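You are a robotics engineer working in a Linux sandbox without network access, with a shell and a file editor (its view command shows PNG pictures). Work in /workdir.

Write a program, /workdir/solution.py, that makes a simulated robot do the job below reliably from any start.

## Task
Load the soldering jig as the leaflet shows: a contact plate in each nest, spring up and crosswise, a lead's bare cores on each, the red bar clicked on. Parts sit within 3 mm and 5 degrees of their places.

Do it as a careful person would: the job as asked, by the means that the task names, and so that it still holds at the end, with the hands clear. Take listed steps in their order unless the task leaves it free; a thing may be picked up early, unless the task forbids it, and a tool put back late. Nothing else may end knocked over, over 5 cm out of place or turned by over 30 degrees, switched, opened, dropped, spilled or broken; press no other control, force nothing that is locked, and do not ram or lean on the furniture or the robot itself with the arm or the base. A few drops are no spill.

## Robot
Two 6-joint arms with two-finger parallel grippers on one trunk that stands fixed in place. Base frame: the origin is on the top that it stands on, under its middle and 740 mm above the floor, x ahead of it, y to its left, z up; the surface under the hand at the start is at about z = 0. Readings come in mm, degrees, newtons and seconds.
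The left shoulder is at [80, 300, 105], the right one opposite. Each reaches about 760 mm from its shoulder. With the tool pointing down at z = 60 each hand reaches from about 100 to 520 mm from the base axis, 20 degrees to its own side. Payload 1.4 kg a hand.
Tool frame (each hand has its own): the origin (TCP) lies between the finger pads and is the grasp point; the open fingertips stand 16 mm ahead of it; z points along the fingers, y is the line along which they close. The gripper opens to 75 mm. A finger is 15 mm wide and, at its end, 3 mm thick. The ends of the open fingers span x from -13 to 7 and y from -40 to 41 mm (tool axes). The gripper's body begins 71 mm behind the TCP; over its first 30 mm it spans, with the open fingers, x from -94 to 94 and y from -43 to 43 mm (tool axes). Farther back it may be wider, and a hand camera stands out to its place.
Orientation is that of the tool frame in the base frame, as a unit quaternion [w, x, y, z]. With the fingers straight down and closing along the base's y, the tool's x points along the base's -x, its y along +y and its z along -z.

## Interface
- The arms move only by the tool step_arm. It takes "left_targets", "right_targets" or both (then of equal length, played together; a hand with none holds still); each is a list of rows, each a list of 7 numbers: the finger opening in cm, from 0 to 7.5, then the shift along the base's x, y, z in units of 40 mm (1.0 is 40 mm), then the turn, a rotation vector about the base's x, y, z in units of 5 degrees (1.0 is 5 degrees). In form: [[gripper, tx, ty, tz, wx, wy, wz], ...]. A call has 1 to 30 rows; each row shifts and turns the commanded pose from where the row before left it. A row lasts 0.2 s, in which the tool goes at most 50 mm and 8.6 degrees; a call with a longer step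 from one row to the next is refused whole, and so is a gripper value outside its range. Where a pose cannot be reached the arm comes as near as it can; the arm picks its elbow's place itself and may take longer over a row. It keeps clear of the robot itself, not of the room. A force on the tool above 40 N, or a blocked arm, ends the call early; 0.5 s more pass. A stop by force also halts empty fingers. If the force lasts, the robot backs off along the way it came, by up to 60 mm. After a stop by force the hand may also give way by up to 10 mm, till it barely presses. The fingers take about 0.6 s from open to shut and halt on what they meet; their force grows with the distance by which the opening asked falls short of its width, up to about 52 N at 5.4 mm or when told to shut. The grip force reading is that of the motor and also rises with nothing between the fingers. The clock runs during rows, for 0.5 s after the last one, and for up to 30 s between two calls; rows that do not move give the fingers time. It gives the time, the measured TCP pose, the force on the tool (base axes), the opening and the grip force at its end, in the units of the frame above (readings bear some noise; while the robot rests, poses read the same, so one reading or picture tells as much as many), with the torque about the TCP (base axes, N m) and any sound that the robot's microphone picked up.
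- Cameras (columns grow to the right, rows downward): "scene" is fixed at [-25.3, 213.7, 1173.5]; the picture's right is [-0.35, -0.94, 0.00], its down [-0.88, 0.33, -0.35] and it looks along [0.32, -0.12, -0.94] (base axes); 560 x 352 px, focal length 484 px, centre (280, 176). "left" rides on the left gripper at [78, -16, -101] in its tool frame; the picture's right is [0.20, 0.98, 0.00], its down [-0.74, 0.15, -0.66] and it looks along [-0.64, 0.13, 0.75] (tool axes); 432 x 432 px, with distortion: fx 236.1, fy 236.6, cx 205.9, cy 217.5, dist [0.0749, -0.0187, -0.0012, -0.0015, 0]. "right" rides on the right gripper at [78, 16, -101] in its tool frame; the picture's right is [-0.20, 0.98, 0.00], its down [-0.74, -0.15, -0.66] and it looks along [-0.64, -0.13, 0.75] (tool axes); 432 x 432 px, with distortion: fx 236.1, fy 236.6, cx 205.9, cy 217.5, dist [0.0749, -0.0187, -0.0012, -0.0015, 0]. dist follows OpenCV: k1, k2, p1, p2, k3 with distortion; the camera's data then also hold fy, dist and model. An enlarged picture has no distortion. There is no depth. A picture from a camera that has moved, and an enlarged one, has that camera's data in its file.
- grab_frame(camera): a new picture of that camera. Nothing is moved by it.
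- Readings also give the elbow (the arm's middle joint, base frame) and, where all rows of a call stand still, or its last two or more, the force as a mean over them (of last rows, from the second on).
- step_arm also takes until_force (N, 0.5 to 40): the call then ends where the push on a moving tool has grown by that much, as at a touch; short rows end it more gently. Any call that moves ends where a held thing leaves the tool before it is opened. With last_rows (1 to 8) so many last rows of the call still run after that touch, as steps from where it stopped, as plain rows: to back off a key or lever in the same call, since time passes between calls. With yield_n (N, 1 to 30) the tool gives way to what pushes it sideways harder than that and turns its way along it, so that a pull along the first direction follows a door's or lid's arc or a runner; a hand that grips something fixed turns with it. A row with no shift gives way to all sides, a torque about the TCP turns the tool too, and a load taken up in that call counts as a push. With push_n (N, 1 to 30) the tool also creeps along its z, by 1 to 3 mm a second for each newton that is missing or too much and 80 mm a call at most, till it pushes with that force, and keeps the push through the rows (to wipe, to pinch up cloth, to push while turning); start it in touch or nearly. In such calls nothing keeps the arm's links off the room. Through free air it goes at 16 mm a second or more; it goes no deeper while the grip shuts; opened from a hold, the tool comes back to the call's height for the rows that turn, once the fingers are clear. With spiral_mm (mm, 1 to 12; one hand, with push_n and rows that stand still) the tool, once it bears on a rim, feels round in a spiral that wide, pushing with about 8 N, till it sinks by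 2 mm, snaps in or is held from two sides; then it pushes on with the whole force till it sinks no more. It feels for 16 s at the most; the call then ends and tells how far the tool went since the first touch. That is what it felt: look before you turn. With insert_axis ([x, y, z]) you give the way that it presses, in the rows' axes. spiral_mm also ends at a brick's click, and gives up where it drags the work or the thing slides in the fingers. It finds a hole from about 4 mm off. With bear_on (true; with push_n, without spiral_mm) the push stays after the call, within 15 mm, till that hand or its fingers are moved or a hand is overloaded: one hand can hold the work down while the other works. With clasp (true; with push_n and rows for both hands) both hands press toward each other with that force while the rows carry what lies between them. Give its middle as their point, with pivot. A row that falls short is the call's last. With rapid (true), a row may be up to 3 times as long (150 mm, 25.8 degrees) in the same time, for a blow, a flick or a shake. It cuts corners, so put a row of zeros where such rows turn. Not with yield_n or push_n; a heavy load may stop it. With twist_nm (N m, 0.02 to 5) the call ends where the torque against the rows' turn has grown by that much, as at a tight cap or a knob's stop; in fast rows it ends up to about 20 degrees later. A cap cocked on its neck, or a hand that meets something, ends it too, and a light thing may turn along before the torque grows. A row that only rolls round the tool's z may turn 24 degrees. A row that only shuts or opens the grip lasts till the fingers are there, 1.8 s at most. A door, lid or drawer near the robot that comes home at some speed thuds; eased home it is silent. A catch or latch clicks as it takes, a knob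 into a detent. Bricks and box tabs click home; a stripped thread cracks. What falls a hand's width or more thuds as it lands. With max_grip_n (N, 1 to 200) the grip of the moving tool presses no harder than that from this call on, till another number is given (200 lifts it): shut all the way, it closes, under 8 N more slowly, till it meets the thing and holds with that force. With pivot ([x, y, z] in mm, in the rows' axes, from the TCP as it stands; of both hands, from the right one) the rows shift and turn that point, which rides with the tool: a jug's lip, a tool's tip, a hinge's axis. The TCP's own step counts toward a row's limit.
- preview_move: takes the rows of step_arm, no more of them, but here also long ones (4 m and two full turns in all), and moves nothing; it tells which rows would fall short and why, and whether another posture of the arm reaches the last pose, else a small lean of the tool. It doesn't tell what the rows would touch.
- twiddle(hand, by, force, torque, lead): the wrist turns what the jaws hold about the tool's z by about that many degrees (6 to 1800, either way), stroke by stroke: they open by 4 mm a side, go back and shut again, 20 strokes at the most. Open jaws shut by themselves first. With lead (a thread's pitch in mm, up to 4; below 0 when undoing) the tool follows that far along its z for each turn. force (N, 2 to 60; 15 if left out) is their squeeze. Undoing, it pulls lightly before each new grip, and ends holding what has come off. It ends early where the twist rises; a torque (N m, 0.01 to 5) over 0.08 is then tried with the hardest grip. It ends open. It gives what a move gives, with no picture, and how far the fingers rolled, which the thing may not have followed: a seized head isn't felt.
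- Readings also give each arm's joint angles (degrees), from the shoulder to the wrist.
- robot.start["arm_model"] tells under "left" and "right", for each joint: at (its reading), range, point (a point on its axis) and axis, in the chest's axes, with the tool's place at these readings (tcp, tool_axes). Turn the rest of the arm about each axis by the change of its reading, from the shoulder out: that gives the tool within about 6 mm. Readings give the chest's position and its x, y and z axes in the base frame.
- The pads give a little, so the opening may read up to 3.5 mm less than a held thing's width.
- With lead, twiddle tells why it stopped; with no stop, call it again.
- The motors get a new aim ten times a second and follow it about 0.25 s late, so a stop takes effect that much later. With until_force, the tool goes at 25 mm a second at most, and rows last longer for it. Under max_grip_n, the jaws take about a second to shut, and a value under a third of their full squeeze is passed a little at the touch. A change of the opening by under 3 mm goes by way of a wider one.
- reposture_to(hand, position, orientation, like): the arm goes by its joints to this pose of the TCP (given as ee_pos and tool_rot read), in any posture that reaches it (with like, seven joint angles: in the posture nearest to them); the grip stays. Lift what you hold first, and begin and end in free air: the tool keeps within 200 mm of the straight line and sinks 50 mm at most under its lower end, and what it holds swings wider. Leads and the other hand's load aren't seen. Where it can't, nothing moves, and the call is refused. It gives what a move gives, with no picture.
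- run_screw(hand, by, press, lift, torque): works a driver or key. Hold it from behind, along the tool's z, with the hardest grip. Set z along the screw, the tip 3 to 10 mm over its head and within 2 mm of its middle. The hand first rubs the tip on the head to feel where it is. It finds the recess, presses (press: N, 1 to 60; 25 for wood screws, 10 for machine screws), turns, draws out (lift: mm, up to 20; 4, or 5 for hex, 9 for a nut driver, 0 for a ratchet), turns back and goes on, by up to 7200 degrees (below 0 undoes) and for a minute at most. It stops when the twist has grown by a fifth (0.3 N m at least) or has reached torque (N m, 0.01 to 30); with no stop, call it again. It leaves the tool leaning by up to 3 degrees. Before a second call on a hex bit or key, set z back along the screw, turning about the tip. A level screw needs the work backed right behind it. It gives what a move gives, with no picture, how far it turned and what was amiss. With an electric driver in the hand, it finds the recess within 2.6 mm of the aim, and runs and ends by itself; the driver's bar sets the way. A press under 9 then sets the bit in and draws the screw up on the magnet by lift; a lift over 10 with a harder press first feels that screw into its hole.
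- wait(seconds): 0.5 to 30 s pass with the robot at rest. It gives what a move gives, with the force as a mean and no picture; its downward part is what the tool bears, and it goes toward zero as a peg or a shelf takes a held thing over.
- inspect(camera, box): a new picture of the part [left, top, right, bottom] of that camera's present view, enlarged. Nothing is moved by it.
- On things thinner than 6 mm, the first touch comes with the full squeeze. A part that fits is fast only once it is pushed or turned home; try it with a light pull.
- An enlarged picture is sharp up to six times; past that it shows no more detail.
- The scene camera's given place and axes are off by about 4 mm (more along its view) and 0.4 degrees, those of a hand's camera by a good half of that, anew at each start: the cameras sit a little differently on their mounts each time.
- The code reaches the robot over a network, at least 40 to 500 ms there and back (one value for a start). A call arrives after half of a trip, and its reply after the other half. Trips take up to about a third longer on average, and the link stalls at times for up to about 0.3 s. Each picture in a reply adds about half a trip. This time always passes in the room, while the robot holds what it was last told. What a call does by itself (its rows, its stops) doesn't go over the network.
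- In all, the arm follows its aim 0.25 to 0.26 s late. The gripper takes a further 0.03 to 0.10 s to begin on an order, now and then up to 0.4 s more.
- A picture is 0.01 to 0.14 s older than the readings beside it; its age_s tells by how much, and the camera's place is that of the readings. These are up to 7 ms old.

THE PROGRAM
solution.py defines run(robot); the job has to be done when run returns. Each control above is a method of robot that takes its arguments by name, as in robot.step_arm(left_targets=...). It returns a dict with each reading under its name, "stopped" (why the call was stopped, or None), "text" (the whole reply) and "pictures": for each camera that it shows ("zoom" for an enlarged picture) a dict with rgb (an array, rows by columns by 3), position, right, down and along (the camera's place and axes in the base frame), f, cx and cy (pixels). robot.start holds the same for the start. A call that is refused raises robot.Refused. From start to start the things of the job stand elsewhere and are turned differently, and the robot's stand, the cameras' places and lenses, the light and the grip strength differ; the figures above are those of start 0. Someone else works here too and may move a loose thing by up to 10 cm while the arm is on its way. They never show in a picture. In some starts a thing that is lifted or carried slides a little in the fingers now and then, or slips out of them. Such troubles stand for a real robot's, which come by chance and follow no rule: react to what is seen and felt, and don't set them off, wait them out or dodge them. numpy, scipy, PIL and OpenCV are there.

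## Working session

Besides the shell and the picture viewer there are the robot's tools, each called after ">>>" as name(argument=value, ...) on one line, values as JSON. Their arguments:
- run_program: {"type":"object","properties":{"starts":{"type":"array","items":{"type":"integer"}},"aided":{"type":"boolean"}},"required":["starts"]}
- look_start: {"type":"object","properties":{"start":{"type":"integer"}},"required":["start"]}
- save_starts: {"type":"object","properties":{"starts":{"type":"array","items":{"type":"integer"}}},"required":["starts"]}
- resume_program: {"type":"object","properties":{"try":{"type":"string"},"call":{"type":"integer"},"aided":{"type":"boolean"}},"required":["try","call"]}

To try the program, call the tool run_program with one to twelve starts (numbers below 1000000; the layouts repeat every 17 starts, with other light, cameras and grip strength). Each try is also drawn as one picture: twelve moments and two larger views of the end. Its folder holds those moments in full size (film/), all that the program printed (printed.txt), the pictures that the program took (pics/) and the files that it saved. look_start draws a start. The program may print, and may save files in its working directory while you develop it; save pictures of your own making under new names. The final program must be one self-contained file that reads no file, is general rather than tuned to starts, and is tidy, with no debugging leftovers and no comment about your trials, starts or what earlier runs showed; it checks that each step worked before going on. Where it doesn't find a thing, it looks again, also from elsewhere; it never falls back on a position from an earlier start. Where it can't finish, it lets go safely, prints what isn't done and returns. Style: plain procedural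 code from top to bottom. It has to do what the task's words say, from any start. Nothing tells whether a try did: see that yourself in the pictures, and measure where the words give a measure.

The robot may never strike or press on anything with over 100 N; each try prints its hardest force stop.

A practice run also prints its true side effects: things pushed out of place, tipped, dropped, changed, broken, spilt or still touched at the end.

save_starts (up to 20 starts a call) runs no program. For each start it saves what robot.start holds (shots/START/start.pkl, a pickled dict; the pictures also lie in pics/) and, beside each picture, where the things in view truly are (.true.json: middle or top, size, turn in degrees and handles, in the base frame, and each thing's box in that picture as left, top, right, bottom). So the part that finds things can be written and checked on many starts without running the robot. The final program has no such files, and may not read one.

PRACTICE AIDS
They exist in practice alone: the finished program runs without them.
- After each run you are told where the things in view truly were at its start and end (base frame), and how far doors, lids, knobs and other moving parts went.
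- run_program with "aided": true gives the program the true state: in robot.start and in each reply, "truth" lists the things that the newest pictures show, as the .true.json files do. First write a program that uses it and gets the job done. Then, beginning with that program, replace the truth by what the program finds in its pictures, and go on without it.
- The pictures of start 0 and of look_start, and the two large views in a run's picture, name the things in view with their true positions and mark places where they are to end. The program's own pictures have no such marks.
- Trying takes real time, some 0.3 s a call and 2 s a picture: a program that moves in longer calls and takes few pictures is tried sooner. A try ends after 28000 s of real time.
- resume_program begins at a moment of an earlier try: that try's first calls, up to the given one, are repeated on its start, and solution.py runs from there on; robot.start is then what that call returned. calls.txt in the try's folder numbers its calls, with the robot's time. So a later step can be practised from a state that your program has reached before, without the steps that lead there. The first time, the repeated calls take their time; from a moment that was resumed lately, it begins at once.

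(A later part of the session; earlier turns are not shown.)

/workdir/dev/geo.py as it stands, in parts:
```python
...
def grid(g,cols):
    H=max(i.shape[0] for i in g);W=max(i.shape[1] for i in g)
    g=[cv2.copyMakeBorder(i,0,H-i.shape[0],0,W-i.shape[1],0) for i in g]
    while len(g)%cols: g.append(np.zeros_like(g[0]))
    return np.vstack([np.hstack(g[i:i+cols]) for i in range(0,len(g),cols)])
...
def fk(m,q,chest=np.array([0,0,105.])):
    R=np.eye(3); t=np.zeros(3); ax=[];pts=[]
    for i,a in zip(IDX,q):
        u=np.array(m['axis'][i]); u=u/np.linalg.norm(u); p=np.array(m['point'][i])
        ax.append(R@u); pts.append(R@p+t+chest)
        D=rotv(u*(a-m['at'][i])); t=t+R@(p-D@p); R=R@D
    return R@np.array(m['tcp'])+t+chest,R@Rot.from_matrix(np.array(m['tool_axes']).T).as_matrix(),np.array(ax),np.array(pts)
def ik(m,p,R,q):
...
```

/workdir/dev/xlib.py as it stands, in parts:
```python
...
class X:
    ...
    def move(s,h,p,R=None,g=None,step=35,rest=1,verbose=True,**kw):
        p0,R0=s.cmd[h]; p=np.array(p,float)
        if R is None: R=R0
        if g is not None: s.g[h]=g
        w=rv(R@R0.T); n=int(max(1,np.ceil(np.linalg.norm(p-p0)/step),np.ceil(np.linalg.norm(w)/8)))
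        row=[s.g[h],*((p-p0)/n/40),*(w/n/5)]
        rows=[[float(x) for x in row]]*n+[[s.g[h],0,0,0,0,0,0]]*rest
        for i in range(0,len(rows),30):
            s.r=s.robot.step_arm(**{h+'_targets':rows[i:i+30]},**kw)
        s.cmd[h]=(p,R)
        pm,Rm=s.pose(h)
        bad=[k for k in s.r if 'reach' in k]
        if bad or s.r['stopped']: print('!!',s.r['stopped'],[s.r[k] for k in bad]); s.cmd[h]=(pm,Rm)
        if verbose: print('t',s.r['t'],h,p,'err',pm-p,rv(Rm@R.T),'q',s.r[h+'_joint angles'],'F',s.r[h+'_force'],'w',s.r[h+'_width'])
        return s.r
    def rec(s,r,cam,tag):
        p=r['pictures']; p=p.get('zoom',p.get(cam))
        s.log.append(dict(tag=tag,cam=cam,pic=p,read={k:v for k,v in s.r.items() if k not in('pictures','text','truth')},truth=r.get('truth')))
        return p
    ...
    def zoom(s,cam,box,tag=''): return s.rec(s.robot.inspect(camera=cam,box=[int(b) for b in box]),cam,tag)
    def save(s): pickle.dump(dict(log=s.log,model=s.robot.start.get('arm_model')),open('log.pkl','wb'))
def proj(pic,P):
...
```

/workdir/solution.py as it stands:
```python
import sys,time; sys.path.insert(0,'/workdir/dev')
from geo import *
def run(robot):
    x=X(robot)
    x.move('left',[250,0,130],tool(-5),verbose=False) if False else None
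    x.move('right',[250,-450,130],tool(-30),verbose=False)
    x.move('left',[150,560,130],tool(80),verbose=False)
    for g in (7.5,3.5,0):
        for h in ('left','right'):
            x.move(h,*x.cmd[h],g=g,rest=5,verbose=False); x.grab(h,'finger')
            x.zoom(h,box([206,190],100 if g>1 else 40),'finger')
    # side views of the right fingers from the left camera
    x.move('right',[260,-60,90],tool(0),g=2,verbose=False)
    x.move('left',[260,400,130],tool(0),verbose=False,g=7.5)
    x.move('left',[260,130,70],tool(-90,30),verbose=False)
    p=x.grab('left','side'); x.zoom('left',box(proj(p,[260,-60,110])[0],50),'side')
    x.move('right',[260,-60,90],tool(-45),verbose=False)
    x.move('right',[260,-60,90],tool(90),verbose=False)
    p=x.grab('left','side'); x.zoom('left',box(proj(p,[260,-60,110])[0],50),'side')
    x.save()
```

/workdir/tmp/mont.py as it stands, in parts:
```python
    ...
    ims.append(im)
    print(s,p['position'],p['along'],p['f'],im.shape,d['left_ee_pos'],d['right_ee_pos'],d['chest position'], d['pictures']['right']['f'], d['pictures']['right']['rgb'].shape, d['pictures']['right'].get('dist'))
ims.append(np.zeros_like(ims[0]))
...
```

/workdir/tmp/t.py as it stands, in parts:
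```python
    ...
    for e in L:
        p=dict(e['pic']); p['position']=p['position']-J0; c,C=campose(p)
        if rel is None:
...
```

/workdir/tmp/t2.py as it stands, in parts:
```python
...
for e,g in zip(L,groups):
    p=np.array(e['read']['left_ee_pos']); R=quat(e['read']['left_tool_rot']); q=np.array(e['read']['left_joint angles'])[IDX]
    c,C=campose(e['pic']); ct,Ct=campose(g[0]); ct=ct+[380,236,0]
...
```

>>> run_program(starts=[15])

```text
start 15: the program ran to its end; ended at 47 s after 29 calls; force stops 0; side effects: none; picture: runs/012_start15/film.png
truly, at the start (base frame, mm): riveted contact plate middle [209.0, 15.0, 7.0], turned 121.0 degrees; stripped lead middle [319.0, 682.0, 5.0], turned -96.0 degrees; riveted contact plate middle [347.0, 155.0, 19.0], turned -155.0 degrees; stripped lead middle [342.0, 565.0, 21.0], turned -97.0 degrees; stripped lead middle [336.0, 518.0, 21.0], turned -97.0 degrees; riveted contact plate middle [362.0, -179.0, 7.0], turned -54.0 degrees; stripped lead middle [330.0, 472.0, 21.0], turned -97.0 degrees; riveted contact plate middle [318.0, 243.0, 19.0], turned -101.0 degrees; stripped lead middle [245.0, 365.0, 5.0], turned -90.0 degrees; clamp bar middle [279.0, -222.0, 14.0], turned 177.0 degrees; lead rack middle [336.0, 518.0, 11.0], turned -97.0 degrees; shut rosin tin middle [580.0, -310.0, 11.0], turned -65.0 degrees; plate board middle [360.0, -91.0, 9.0], turned -90.0 degrees; half-used wire spool middle [610.0, -200.0, 14.0], turned 110.0 degrees; plate board middle [270.0, -65.0, 9.0], turned -90.0 degrees; taped grommet carton middle [600.0, 700.0, 43.0], turned -94.0 degrees
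truly, at the end (base frame, mm): riveted contact plate middle [209.0, 15.0, 7.0], turned 121.0 degrees; stripped lead middle [319.0, 682.0, 5.0], turned -96.0 degrees; riveted contact plate middle [347.0, 155.0, 19.0], turned -155.0 degrees; stripped lead middle [342.0, 565.0, 21.0], turned -97.0 degrees; riveted contact plate middle [255.0, -147.0, 7.0], turned -33.0 degrees; stripped lead middle [336.0, 518.0, 21.0], turned -97.0 degrees; riveted contact plate middle [362.0, -179.0, 7.0], turned -54.0 degrees; stripped lead middle [330.0, 472.0, 21.0], turned -97.0 degrees; stripped lead middle [245.0, 365.0, 5.0], turned -90.0 degrees; clamp bar middle [279.0, -222.0, 14.0], turned 177.0 degrees; plate board middle [270.0, -65.0, 9.0], turned -90.0 degrees; plate board middle [360.0, -91.0, 9.0], turned -90.0 degrees; leaflet middle [590.0, 191.0, 133.0], turned -92.0 degrees; half-used wire spool middle [610.0, -200.0, 14.0], turned 110.0 degrees; lead rack middle [336.0, 518.0, 11.0], turned -97.0 degrees; shut rosin tin middle [580.0, -310.0, 11.0], turned -65.0 degrees
```

```bash
cd /workdir; python3 - <<'E'
import sys; sys.path.insert(0,'/workdir/dev')
from geo import *
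L=pickle.load(open('runs/012_start15/log.pkl','rb'))['log']
g=[]
for i in (0,4,8,12,13,15):
    im=L[i]['pic']['rgb'][:,:,::-1]; im=(255*(im/255.)**.6).astype(np.uint8); im=cv2.resize(im,None,fx=1.5,fy=1.5,interpolation=cv2.INTER_CUBIC)
    for u in range(0,432,50):
        for v in range(0,432,50): cv2.circle(im,(int(u*1.5),int(v*1.5)),2,(0,255,0),-1)
    g.append(im); print(i,L[i]['read']['left_width'],L[i]['pic']['f'],L[i]['pic']['cx'],L[i]['pic']['cy'])
cv2.imwrite('tmp/a.png',grid(g,3))
E
```

```text
0 74.8 236.1 205.9 217.5
4 34.9 236.1 205.9 217.5
8 0.0 236.1 205.9 217.5
12 74.9 236.1 205.9 217.5
13 74.9 1030.5 370.5 -78.3
15 74.9 1030.5 370.5 -82.5
```

View /workdir/tmp/a.png

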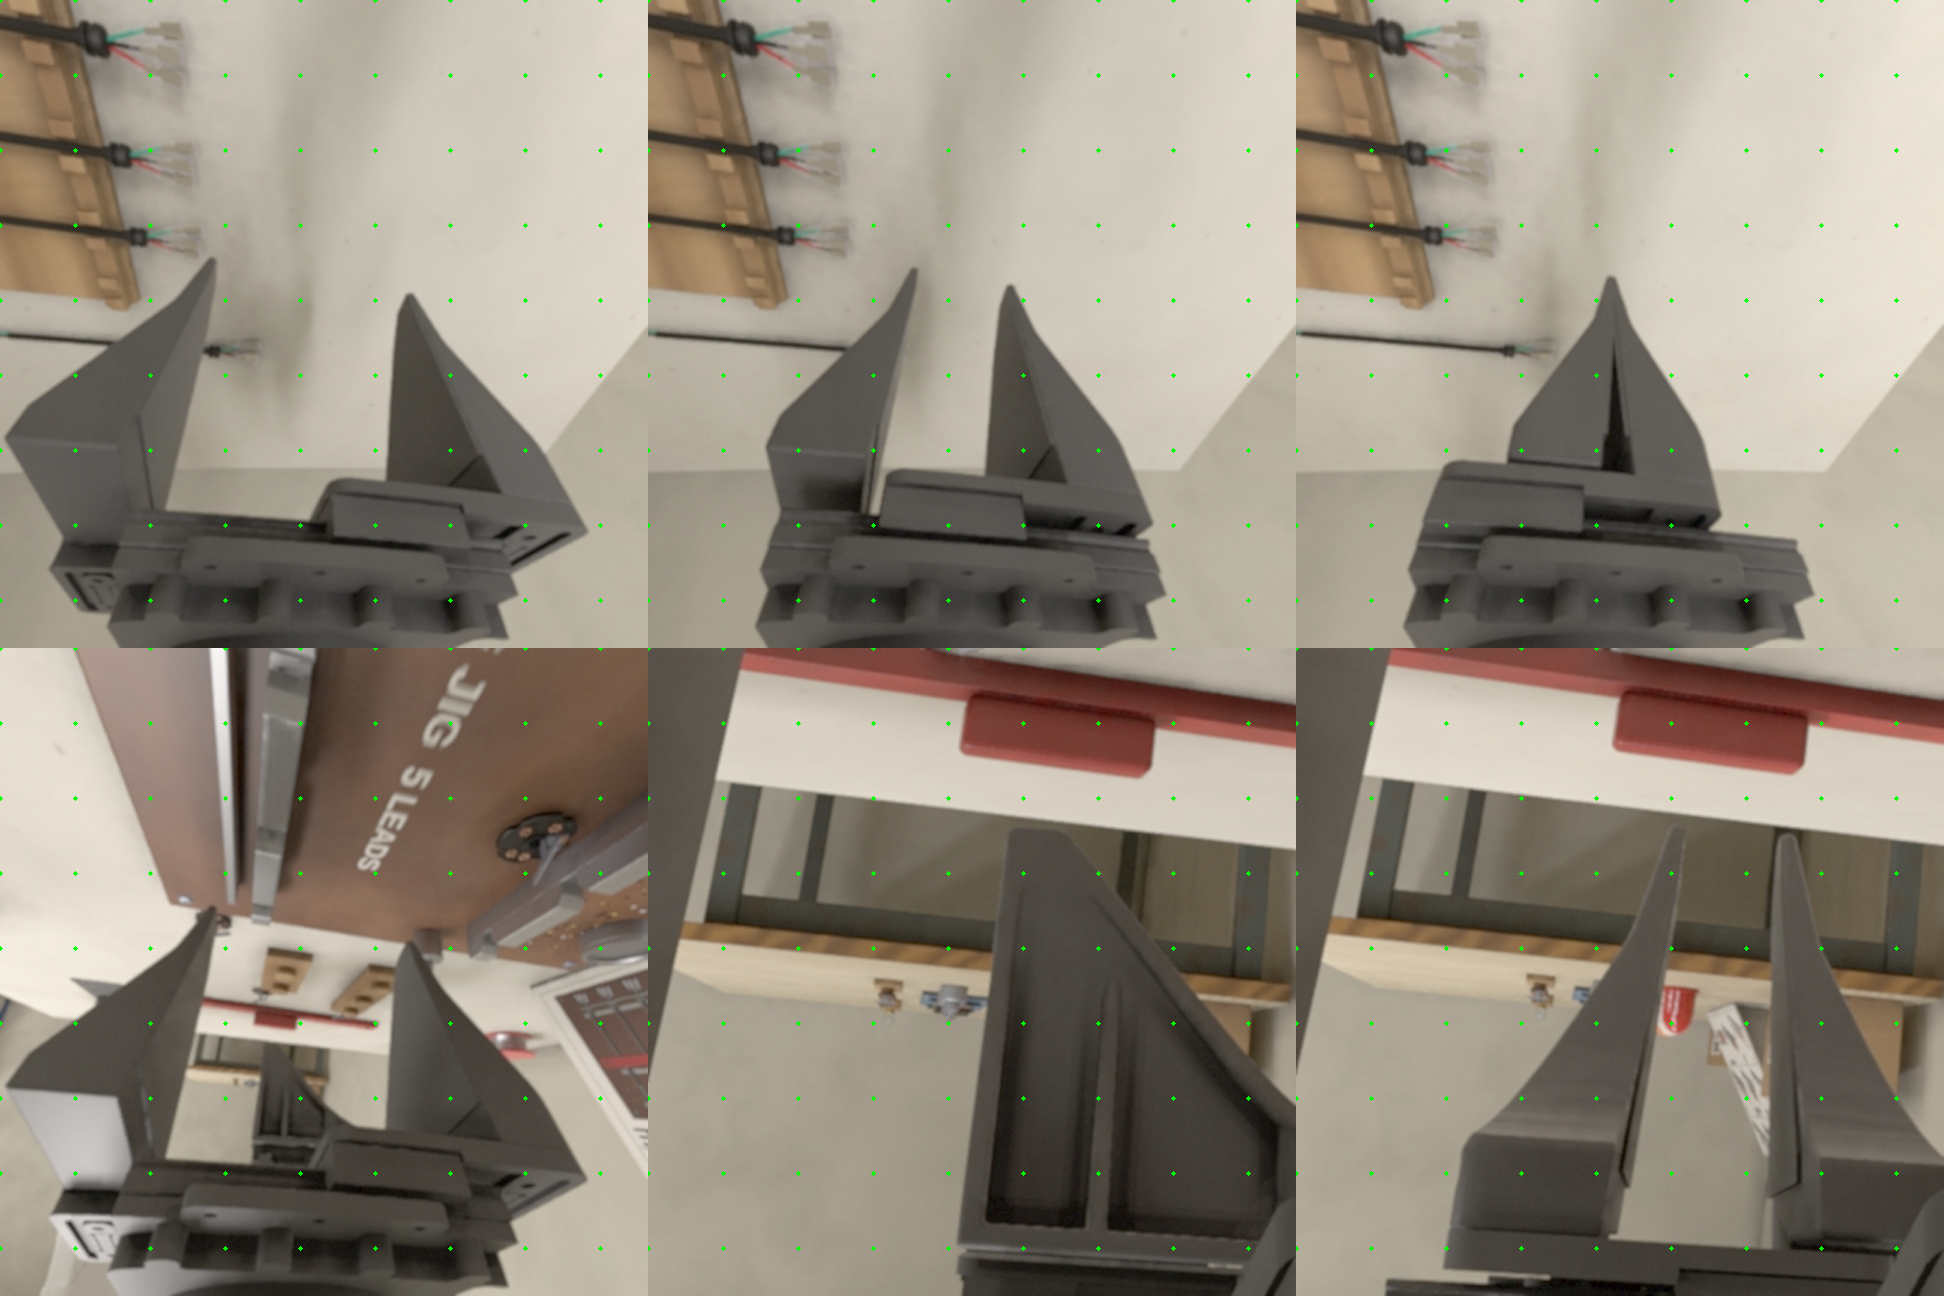

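```bash
cd /workdir
mkdir -p src; cat > src/p1_base.py <<'E'
"""Load the soldering jig: five contact plates, five leads, then the red clamp bar.

Lengths are in mm, angles in degrees, poses are 4 x 4 matrices. All places are given in the
jig's frame: the origin on the table under its middle, x toward the nests, z up. The hand
cameras measure everything against the jig, which also corrects the arms' own readings.
"""
import itertools
from types import SimpleNamespace

import cv2
import numpy as np
from scipy.ndimage import gaussian_filter1d
from scipy.spatial.transform import Rotation

# The jig.
BASE_HALF, BASE_TOP = (142.5, 155.0), 12.0
LANES = (-100.0, -50.0, 0.0, 50.0, 100.0)
NEST_X, NEST_RADIUS, NEST_TOP, NEST_FLOOR = 118.3, 17.3, 26.1, 22.0
COMB_X, COMB_TOP = (42.7, -83.8), 36.3
RAIL_X, RAIL_TOP = -100.8, 25.3
POST_X, POST_Y, POST_TOP, PIN_TOP = 21.8, 134.1, 31.7, 50.0

# The hand. A finger's sections are: z, its two ends in x, its thickness (tool frame).
TIP_Z, WIDE_OPEN = 16.0, 75.0
FINGER = ((16, -4.5, 6, 2.5), (0, -16, 6.5, 6), (-15, -27, 7, 12), (-36, -42, 7, 25),
          (-55, -60, 7, 25))
FRICTION = np.array([0.32, 0.84, 0.54, 0.30, 0.31, 0.30])   # how far each joint trails its aim
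PICTURE = 432

RANDOM = np.random.default_rng(0)


# ---------------------------------------------------------------------------------------------
# Geometry

def pose(shift=(0, 0, 0), turn=(0, 0, 0)):
    """Pose, or array of poses, from a shift and a rotation vector."""
    shift, turn = np.broadcast_arrays(np.asarray(shift, float), np.asarray(turn, float))
    result = np.zeros(shift.shape[:-1] + (4, 4))
    rotation = Rotation.from_rotvec(np.radians(turn).reshape(-1, 3)).as_matrix()
    result[..., :3, :3] = rotation.reshape(shift.shape[:-1] + (3, 3))
    result[..., :3, 3] = shift
    result[..., 3, 3] = 1
    return result


def frame(axes, origin):
    """Pose from its three axes and its origin."""
    result = pose(origin)
    result[:3, :3] = Rotation.from_matrix(np.transpose(axes)).as_matrix()
    return result


def inverse(T):
    return np.linalg.inv(T)


def carry(T, points):
    """Points of a pose's own frame in the outer frame."""
    return np.asarray(points, float) @ np.swapaxes(T[..., :3, :3], -1, -2) + T[..., None, :3, 3]


def difference(T, start):
    """Shift and rotation vector, in outer axes, that lead from start to T."""
    rotation = T[..., :3, :3] @ np.swapaxes(start[..., :3, :3], -1, -2)
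    turn = Rotation.from_matrix(rotation.reshape(-1, 3, 3)).as_rotvec(degrees=True)
    shift = T[..., :3, 3] - start[..., :3, 3]
    return np.concatenate([shift, turn.reshape(shift.shape)], -1)


def nudged(T, change):
    """The pose shifted, and turned about its own origin, in outer axes."""
    change = np.asarray(change, float)
    result = pose(turn=change[..., 3:]) @ T
    result[..., :3, 3] = T[..., :3, 3] + change[..., :3]
    return result


def raised(T, height):
    return pose((0, 0, height)) @ T


def unit(vector):
    return vector / np.linalg.norm(vector, axis=-1, keepdims=True)


def yaw_of(T):
    return np.degrees(np.arctan2(T[..., 1, 0], T[..., 0, 0]))


def tilt_of(T):
    return np.degrees(np.arccos(np.clip(T[..., 2, 2], -1, 1)))


def wrapped(angle):
    return (angle + 180) % 360 - 180


def hand_pose(point, yaw=0.0, pitch=0.0):
    """Tool pose, fingers down. Its camera looks along yaw; pitch leans the fingers that way."""
    return pose(point, (0, 0, yaw)) @ pose(turn=(0, 180 - pitch, 0))


# ---------------------------------------------------------------------------------------------
# The arms

# What makes the true pose differ from the readings, and how large each part may be:
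# the arm's place beside the jig, joint offsets, the hand's seat, sag, and play in the joints.
ERROR_SIZE = np.array([30, 30, 3, 0.3, 0.3, 4] + [0.01, 1.0, 1.5, 2.0, 2.5, 3.5]
                      + [2, 2, 2, 0.5, 0.5, 0.5] + [0.01, 0.3, 0.3, 0.3, 0.3, 0.01]
                      + [0.1, 0.05, 0.05, 0.05, 0.1, 0.1])
ERROR_MEAN = np.array([0.0] * 24 + [0.14, 0, 0, 0, 0.05, 0.05])


def new_arm(robot, side):
    """Everything known about one arm: its chain of joints, its state and its corrections."""
    start = robot.start
    model = start["arm_model"][side]
    joints = [i for i, axis in enumerate(model["axis"]) if any(axis)]
    chest = frame(start["chest axes"], start["chest position"])
    axes = unit(np.array(model["axis"])[joints]) @ chest[:3, :3].T
    points = carry(chest, np.array(model["point"])[joints])
    screws = np.zeros((6, 4, 4))
    screws[:, :3, :3] = np.cross(np.eye(3), axes[:, None])
    screws[:, :3, 3] = np.cross(points, axes)
    zero = np.array(model["at"])[joints]
    arm = SimpleNamespace(
        robot=robot, side=side, outward=1 if side == "left" else -1, joints=joints, axes=axes,
        points=points, screws=screws, zero=zero, limits=np.array(model["range"])[joints].T,
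        tool=chest @ frame(model["tool_axes"], model["tcp"]), base=np.eye(4),
        errors=ERROR_MEAN.copy(), sightings=[], q=zero, slack=np.zeros(6), trim=np.zeros(6),
        opening=WIDE_OPEN, held=None)
    take_readings(arm, start)
    arm.aim, arm.aim_q = arm.read, arm.q
    lens = start["pictures"][side]
    arm.lens, arm.mount = lens, inverse(arm.read) @ camera_pose(lens)
    arm.camera = arm.mount.copy()
    return arm


def camera_pose(picture):
    return frame([picture["right"], picture["down"], picture["along"]], picture["position"])


def chain(arm, q):
    """Tool pose in the robot's frame as the motors see it, with the joints' axes and places."""
    angles = np.radians(q - arm.zero)[..., None, None]
    T = np.broadcast_to(np.eye(4), np.shape(q)[:-1] + (4, 4))
    axes, points = [], []
    for j, screw in enumerate(arm.screws):
        axes.append(T[..., :3, :3] @ arm.axes[j])
        points.append(T[..., :3, :3] @ arm.points[j] + T[..., :3, 3])
        angle = angles[..., j, :, :]
        T = T @ (np.eye(4) + np.sin(angle) * screw + (1 - np.cos(angle)) * (screw @ screw))
    return T @ arm.tool, np.stack(axes, -2), np.stack(points, -2)


def true_chain(arm, q, slack=0.0, errors=None):
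    """Like chain, but where the tool truly is, in the jig's frame."""
    errors = arm.errors if errors is None else errors
    place, offset, seat, sag, play = np.split(errors, 5, -1)
    T, axes, points = chain(arm, q)
    hand = T[..., :3, 3] - 44 * T[..., :3, 0] - 100 * T[..., :3, 2]
    load = np.zeros(np.shape(q))
    for mass, beyond in ((points[..., 2, :], 2), (points[..., 3, :], 3), (hand, 5)):
        lever = np.cross(mass[..., None, :] - points, (0, 0, -1))
        load[..., :beyond] += (lever * axes).sum(-1)[..., :beyond] / 300
    T, axes, points = chain(arm, q + offset + sag * load + play * slack)
    base = arm.base @ pose(place[..., :3], place[..., 3:])
    return (base @ T @ pose(seat[..., :3], seat[..., 3:]),
            axes @ np.swapaxes(base[..., :3, :3], -1, -2), carry(base, points))


def tool_pose(arm):
    return true_chain(arm, arm.q, arm.slack)[0]


def solve(arm, target, q=None, model=true_chain, rounds=9):
    """Joint angles for tool poses, and whether each pose is in reach with room to spare."""
    if q is None:
        local = inverse(arm.base) @ target
        wrist = carry(local, [(-44, 0, -166)])[..., 0, :] - arm.points[0]
        bearing = np.degrees(np.arctan2(wrist[..., 1], wrist[..., 0]))
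        roll = wrapped(np.degrees(np.arctan2(-local[..., 0, 1], local[..., 1, 1])) - bearing)
        q = np.tile([0.0, 20, 85, 65, 90, 0], target.shape[:-2] + (1,))
        q[..., 0], q[..., 5] = bearing * np.sign(arm.axes[0, 2]), roll * np.sign(arm.axes[5, 2])
    for _ in range(rounds):
        T, axes, points = model(arm, q)
        miss = difference(target, T)
        motion = np.concatenate([np.radians(np.cross(axes, T[..., None, :3, 3] - points)), axes], -1)
        normal = motion @ np.swapaxes(motion, -1, -2) + 1e-4 * np.eye(6)
        step = np.linalg.solve(normal, motion @ miss[..., None])[..., 0]
        q = q + step / np.maximum(1, np.abs(step).max(-1, keepdims=True) / 25)
    return q, (np.abs(miss).max(-1) < 0.5) & (spare(arm, q) > 2.5)


def spare(arm, q):
    """How far the joints are from the nearest end of their ranges."""
    return np.minimum(q - arm.limits[0], arm.limits[1] - q).min(-1)


def take_readings(arm, reply):
    w, x, y, z = reply[arm.side + "_tool_rot"]
    arm.read = pose(reply[arm.side + "_ee_pos"],
                    Rotation.from_quat([x, y, z, w]).as_rotvec(degrees=True))
    coarse = np.array(reply[arm.side + "_joint angles"])[arm.joints]
    q = solve(arm, arm.read, coarse, chain, 2)[0]
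    arm.slack = np.clip(arm.slack - (q - arm.q) / 0.2, -1, 1)
    arm.q, arm.width = q, reply[arm.side + "_width"]
    arm.force = np.array(reply[arm.side + "_force"])


def send(arm, path, opening=None, **options):
    """Command a list of joint vectors, one a row or more. Returns the reply and whether all ran."""
    arm.opening = arm.opening if opening is None else opening
    aims, last = [], arm.aim_q
    for q in path:
        between = chain(arm, np.linspace(last, q, 9))[0]
        steps = difference(between[1:], between[:-1])
        size = np.maximum(np.linalg.norm(steps[:, :3], axis=1) / 42,
                          np.linalg.norm(steps[:, 3:], axis=1) / 7.6).max() * 8
        aims += list(np.linspace(last, q, int(size) + 2)[1:])
        last = q
    for first in range(0, len(aims), 30):
        poses = np.concatenate([[arm.aim], chain(arm, np.array(aims[first:first + 30]))[0]])
        steps = difference(poses[1:], poses[:-1]) / (40, 40, 40, 5, 5, 5)
        rows = [[float(arm.opening) / 10] + step.tolist() for step in steps]
        reply = arm.robot.step_arm(**{arm.side + "_targets": rows}, **options)
        take_readings(arm, reply)
        if reply["stopped"] or any("out of reach" in key for key in reply):
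            arm.aim, arm.aim_q, arm.trim = arm.read, arm.q, np.zeros(6)
            return reply, False
        arm.aim, arm.aim_q = poses[-1], aims[first:first + 30][-1]
    return reply, True


def tremor(q, rows=8, size=1.6):
    """A dying tremor about q. It shakes the joints free of their friction, so they settle on q."""
    swing = FRICTION * (1, 1, -1, 1, 1, 1) * RANDOM.choice((-1, 1))
    return [q + swing * (-1) ** k * part for k, part in enumerate(np.linspace(size, 0.6, rows))] + [q]


def leading(arm, path):
    """Aims that run ahead of a path of joint vectors by what the joints trail."""
    steps = np.diff([arm.q] + list(path), axis=0)
    return list(path + FRICTION * np.tanh(steps / 0.15) + arm.trim)


def glide(arm, target, step=15.0, settle=True, opening=None):
    """Move the tool along a straight line. Returns whether it got there."""
    here = tool_pose(arm)
    change = difference(target, here)
    count = int(max(np.linalg.norm(change[:3]) / step, np.linalg.norm(change[3:]) / 6)) + 1
    line = nudged(here, np.linspace(0, 1, count + 1)[1:, None] * change)
    path = solve(arm, line, np.tile(arm.q, (count, 1)))[0]
    if spare(arm, path).min() < 0.5:
        return False
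    aims = leading(arm, path) + (tremor(path[-1] + arm.trim) if settle else [])
    done = send(arm, aims, opening)[1]
    if done and settle:
        arm.trim = np.clip(arm.trim + 0.25 * (path[-1] - arm.q), -1.5, 1.5)
    return done


def set_fingers(arm, opening, **options):
    """Open or shut the fingers where the hand stands."""
    return send(arm, [arm.aim_q] * (2 + int(abs(opening - arm.width) / 25)), opening, **options)[0]
E
cat > src/p2_view.py <<'E'


# ---------------------------------------------------------------------------------------------
# Pictures

def finger_corners(width, grow=0.0):
    """Corners of both fingers' sections in the tool frame: finger, section, corner, xyz."""
    return np.array([[[(x, side * (width / 2 + y), z + grow) for x in (back - grow, front + grow)
                       for y in (-grow, thick + grow)] for z, back, front, thick in FINGER]
                     for side in (-1, 1)])


def to_pixels(view, points):
    """Pixel coordinates of points given in the camera's frame."""
    depth = np.maximum(points[..., 2:], 5)
    return points[..., :2] / depth * view.f + view.centre


def project(view, points):
    return to_pixels(view, carry(inverse(view.pose), points))


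def look(arm, point=None, zoom=1.0):
    """Take a picture with the hand's camera, enlarged about a point if one is given."""
    half = PICTURE / 2 / zoom
    centre = np.full(2, PICTURE / 2)
    if point is not None:
        x, y, z = carry(inverse(tool_pose(arm) @ arm.camera), [point])[0]
        ray = np.array([x, y]) / max(z, 5)
        ray *= 1 + arm.lens.get("dist", [0])[0] * min(ray @ ray, 1)
        centre = np.clip(ray * arm.lens["f"] + (arm.lens["cx"], arm.lens["cy"]), half, PICTURE - half)
    box = [int(round(edge)) for edge in (*(centre - half), *(centre + half))]
    picture = arm.robot.inspect(camera=arm.side, box=box)["pictures"]["zoom"]
    read = camera_pose(picture) @ inverse(arm.mount)
    view = SimpleNamespace(
        arm=arm, rgb=picture["rgb"], f=picture["f"], width=arm.width, slack=arm.slack,
        centre=np.array([picture["cx"], picture["cy"]]) - 0.5, maps={},
        q=solve(arm, read, arm.q, chain, 2)[0])
    place_view(view)
    return view


def place_view(view):
    """Set a view's camera pose from what is known of its arm, and mask out the hand."""
    arm = view.arm
    view.pose = true_chain(arm, view.q, view.slack)[0] @ arm.camera
    view.free = np.ones(view.rgb.shape[:2], np.uint8)
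    pieces = [finger[k:k + 2].reshape(-1, 3) for finger in finger_corners(view.width, 1.0)
              for k in range(len(FINGER) - 1)]
    pieces.append(np.array(list(itertools.product((-90, 12), (-75, 75), (-51, -130)))))
    for piece in pieces:
        corners = to_pixels(view, carry(inverse(arm.camera), piece))
        cv2.fillConvexPoly(view.free, cv2.convexHull(np.rint(corners).astype(np.int32)), 0)


def sample(image, pixels, outside=0.0):
    """Image values at an array of pixel coordinates."""
    flat = np.clip(pixels, -99, 9999).reshape(-1, 2).astype(np.float32)
    padded = np.concatenate([flat, np.zeros((-len(flat) % 1024, 2), np.float32)]).reshape(-1, 1024, 2)
    values = cv2.remap(image.astype(np.float32, copy=False), padded, None, cv2.INTER_LINEAR,
                       borderMode=cv2.BORDER_CONSTANT, borderValue=outside)
    return values.reshape((-1,) + image.shape[2:])[:len(flat)].reshape(pixels.shape[:-1] + image.shape[2:])
E
cat > dev/build.py <<'E'
import sys,glob
src=''.join(open(f).read() for f in sorted(glob.glob('/workdir/src/p*.py')))
open('/workdir/dev/sol.py','w').write(src)
if len(sys.argv)>1 and sys.argv[1]=='final': open('/workdir/solution.py','w').write(src)
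elif len(sys.argv)>1: open('/workdir/solution.py','w').write(src+'\n'+open('/workdir/dev/rec.py').read()+'\n'+open(f'/workdir/dev/{sys.argv[2]}.py').read())
E
cat > dev/rec.py <<'E'
import pickle, time, traceback
np.set_printoptions(precision=2, suppress=True, linewidth=170)
class Rec:
    def __init__(s, robot):
        s._r=robot; s.start=robot.start; s.Refused=robot.Refused; s.log=[]; s.truth={}; s.note(robot.start); s.t=0
    def note(s,r):
        for t in r.get('truth') or []: s.truth[(t['name'],tuple(t['centre']))]=t
        s.last_truth=r.get('truth') or getattr(s,'last_truth',None)
    def __getattr__(s,n):
        def f(**k):
            r=getattr(s._r,n)(**k); s.log.append((n,k,r)); s.note(r); s.t=r.get('t',s.t); s.reply=r; return r
        return f
    def save(s,**extra): pickle.dump(dict(start=s.start,log=s.log,truth=list(s.truth.values()),**extra),open('rec.pkl','wb'))
E
cat > dev/t_survey.py <<'E'
def run(robot):
    robot=Rec(robot)
    try:
        arms=[new_arm(robot,s) for s in ('left','right')]
        for arm in arms:
            for az,r,yaw,pitch,z in ((75,215,0,0,135),(25,215,0,0,135),(-25,215,0,0,135),(-62,235,0,0,135),(-35,385,0,0,125),(-35,385,-50,0,90),(-35,450,30,22,110),(-10,300,-45,0,90),(0,385,0,0,125),(38,385,0,0,125),(75,385,0,0,125)):
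                a=np.radians(az*arm.outward); P=arm.points[0]*[1,1,0]+[r*np.cos(a),r*np.sin(a),z]
                q,ok=solve(arm,hand_pose(P,(az+yaw)*arm.outward,pitch))
                done=send(arm,[q])[1]
                if not(ok and done): print(arm.side,az,r,ok,done,q,robot.reply['text'][-400:])
                v=look(arm)
    except Exception: traceback.print_exc(); print(traceback.format_exc())
    robot.save()
E
python3 dev/build.py dev t_survey
```

```text
(no output)
```

>>> run_program(starts=[0], aided=true)

```text
start 0: the program ran to its end; ended at 53 s after 44 calls; force stops 0; side effects: none; picture: runs/013_start0/film.png
truly, at the start (base frame, mm): riveted contact plate middle [368.0, 89.0, 19.0], turned -10.0 degrees; stripped lead middle [287.0, 460.0, 5.0], turned -38.0 degrees; riveted contact plate middle [503.0, -192.0, 7.0], turned 92.0 degrees; stripped lead middle [411.0, 379.0, 21.0], turned -74.0 degrees; riveted contact plate middle [229.0, -300.0, 7.0], turned 1.0 degrees; stripped lead middle [256.0, 30.0, 17.0], turned 177.0 degrees; riveted contact plate middle [386.0, -70.0, 19.0], turned 169.0 degrees; stripped lead middle [443.0, 43.0, 17.0], turned 2.0 degrees; riveted contact plate middle [427.0, -247.0, 25.0], turned 104.0 degrees; stripped lead middle [371.0, 254.0, 20.0], turned -84.0 degrees; clamp bar middle [438.0, -452.0, 14.0], turned -36.0 degrees; lead rack middle [423.0, 334.0, 11.0], turned -74.0 degrees; plate board middle [433.0, -242.0, 9.0], turned -90.0 degrees; plate board middle [320.0, -265.0, 9.0], turned -90.0 degrees; half-used wire spool middle [660.0, -400.0, 14.0], turned 110.0 degrees; taped grommet carton middle [650.0, 500.0, 43.0], turned -94.0 degrees
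truly, at the end (base frame, mm): riveted contact plate middle [368.0, 89.0, 19.0], turned -10.0 degrees; stripped lead middle [287.0, 460.0, 5.0], turned -38.0 degrees; riveted contact plate middle [503.0, -192.0, 7.0], turned 92.0 degrees; stripped lead middle [411.0, 379.0, 21.0], turned -74.0 degrees; riveted contact plate middle [229.0, -300.0, 7.0], turned 1.0 degrees; stripped lead middle [256.0, 30.0, 17.0], turned 177.0 degrees; riveted contact plate middle [386.0, -70.0, 19.0], turned 169.0 degrees; stripped lead middle [443.0, 43.0, 17.0], turned 2.0 degrees; riveted contact plate middle [427.0, -247.0, 25.0], turned 104.0 degrees; stripped lead middle [371.0, 254.0, 20.0], turned -84.0 degrees; clamp bar middle [438.0, -452.0, 14.0], turned -36.0 degrees; lead rack middle [423.0, 334.0, 11.0], turned -74.0 degrees
t joints allow a turn about the tool's z of: [120.0, -120.0]
chest position: [-0.0, 0.0, 105.0]
chest axes: [[1.0, 0.0001, 0.0], [-0.0001, 1.0, 0.0], [0.0, 0.0, 1.0]]
left 75 385 False False [-75.    37.89  53.99  88.14  90.    -0.  ] , 25.5, 0.0, 73.6, 81.9, 89.6, -0.5]
right_elbow: [195.4, -299.1, 344.7]
left joints allow a turn about the tool's z of: [120.0, -120.0]
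the left forearm leant on something, up to 16 N
chest position: [-0.0, 0.0, 105.0]
chest axes: [[1.0, 0.0001, 0.0], [-0.0001, 1.0, 0.0], [0.0, 0.0, 1.0]]
stops so far: 1
stopped in row 6 (left hand): the arm was blocked; the commanded pose is now the measured one
right -35 385 False True [35.01 37.92 53.95 88.15 90.    0.  ] t_wrist_torque: [0.01, 0.0, 0.01]
right_width: 74.9
right_gripper_force: 0.1
right_joint angles: [35.1, 37.2, 0.0, 54.7, 87.8, 90.2, 0.4]
right_elbow: [205.4, -196.7, 314.7]
right joints allow a turn about the tool's z of: [120.0, -120.0]
the left forearm leant on something, up to 8 N
chest position: [-0.0, 0.0, 105.0]
chest axes: [[1.0, 0.0, 0.0], [0.0, 1.0, 0.0], [0.0, 0.0, 1.0]]
stops so far: 1
right 0 385 False True [ 0.01 37.92 53.95 88.15 90.    0.  ] _wrist_torque: [0.01, 0.01, 0.01]
right_width: 74.9
right_gripper_force: 0.1
right_joint angles: [0.3, 36.7, 0.0, 55.3, 87.4, 90.3, -0.2]
right_elbow: [239.3, -299.8, 315.9]
right joints allow a turn about the tool's z of: [120.0, -120.0]
the left forearm leant on something, up to 4 N
chest position: [-0.0, 0.0, 105.0]
chest axes: [[1.0, 0.0, 0.0], [0.0, 1.0, 0.0], [0.0, 0.0, 1.0]]
stops so far: 1
right 38 385 False True [-37.99  37.92  53.95  88.15  90.     0.  ] wrist_torque: [0.01, 0.0, -0.05]
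right_width: 74.9
right_gripper_force: 0.1
right_joint angles: [-37.8, 37.1, 0.0, 54.9, 87.7, 90.3, 0.2]
right_elbow: [204.4, -409.6, 317.3]
right joints allow a turn about the tool's z of: [120.0, -120.0]
the left forearm leant on something, up to 6 N
chest position: [-0.0, 0.0, 105.0]
chest axes: [[1.0, 0.0, 0.0], [0.0, 1.0, 0.0], [0.0, 0.0, 1.0]]
stops so far: 1
right 75 385 False True [-74.99  37.92  53.95  88.15  90.     0.  ] ist_torque: [-0.03, 0.03, -0.02]
right_width: 74.9
right_gripper_force: 0.1
right_joint angles: [-75.0, 36.9, 0.0, 55.1, 87.6, 90.4, 0.2]
right_elbow: [105.7, -475.0, 315.5]
right joints allow a turn about the tool's z of: [120.0, -120.0]
the left forearm leant on something, up to 6 N
chest position: [-0.0, 0.0, 105.0]
chest axes: [[1.0, 0.0, 0.0], [0.0, 1.0, 0.0], [0.0, 0.0, 1.0]]
stops so far: 1
```

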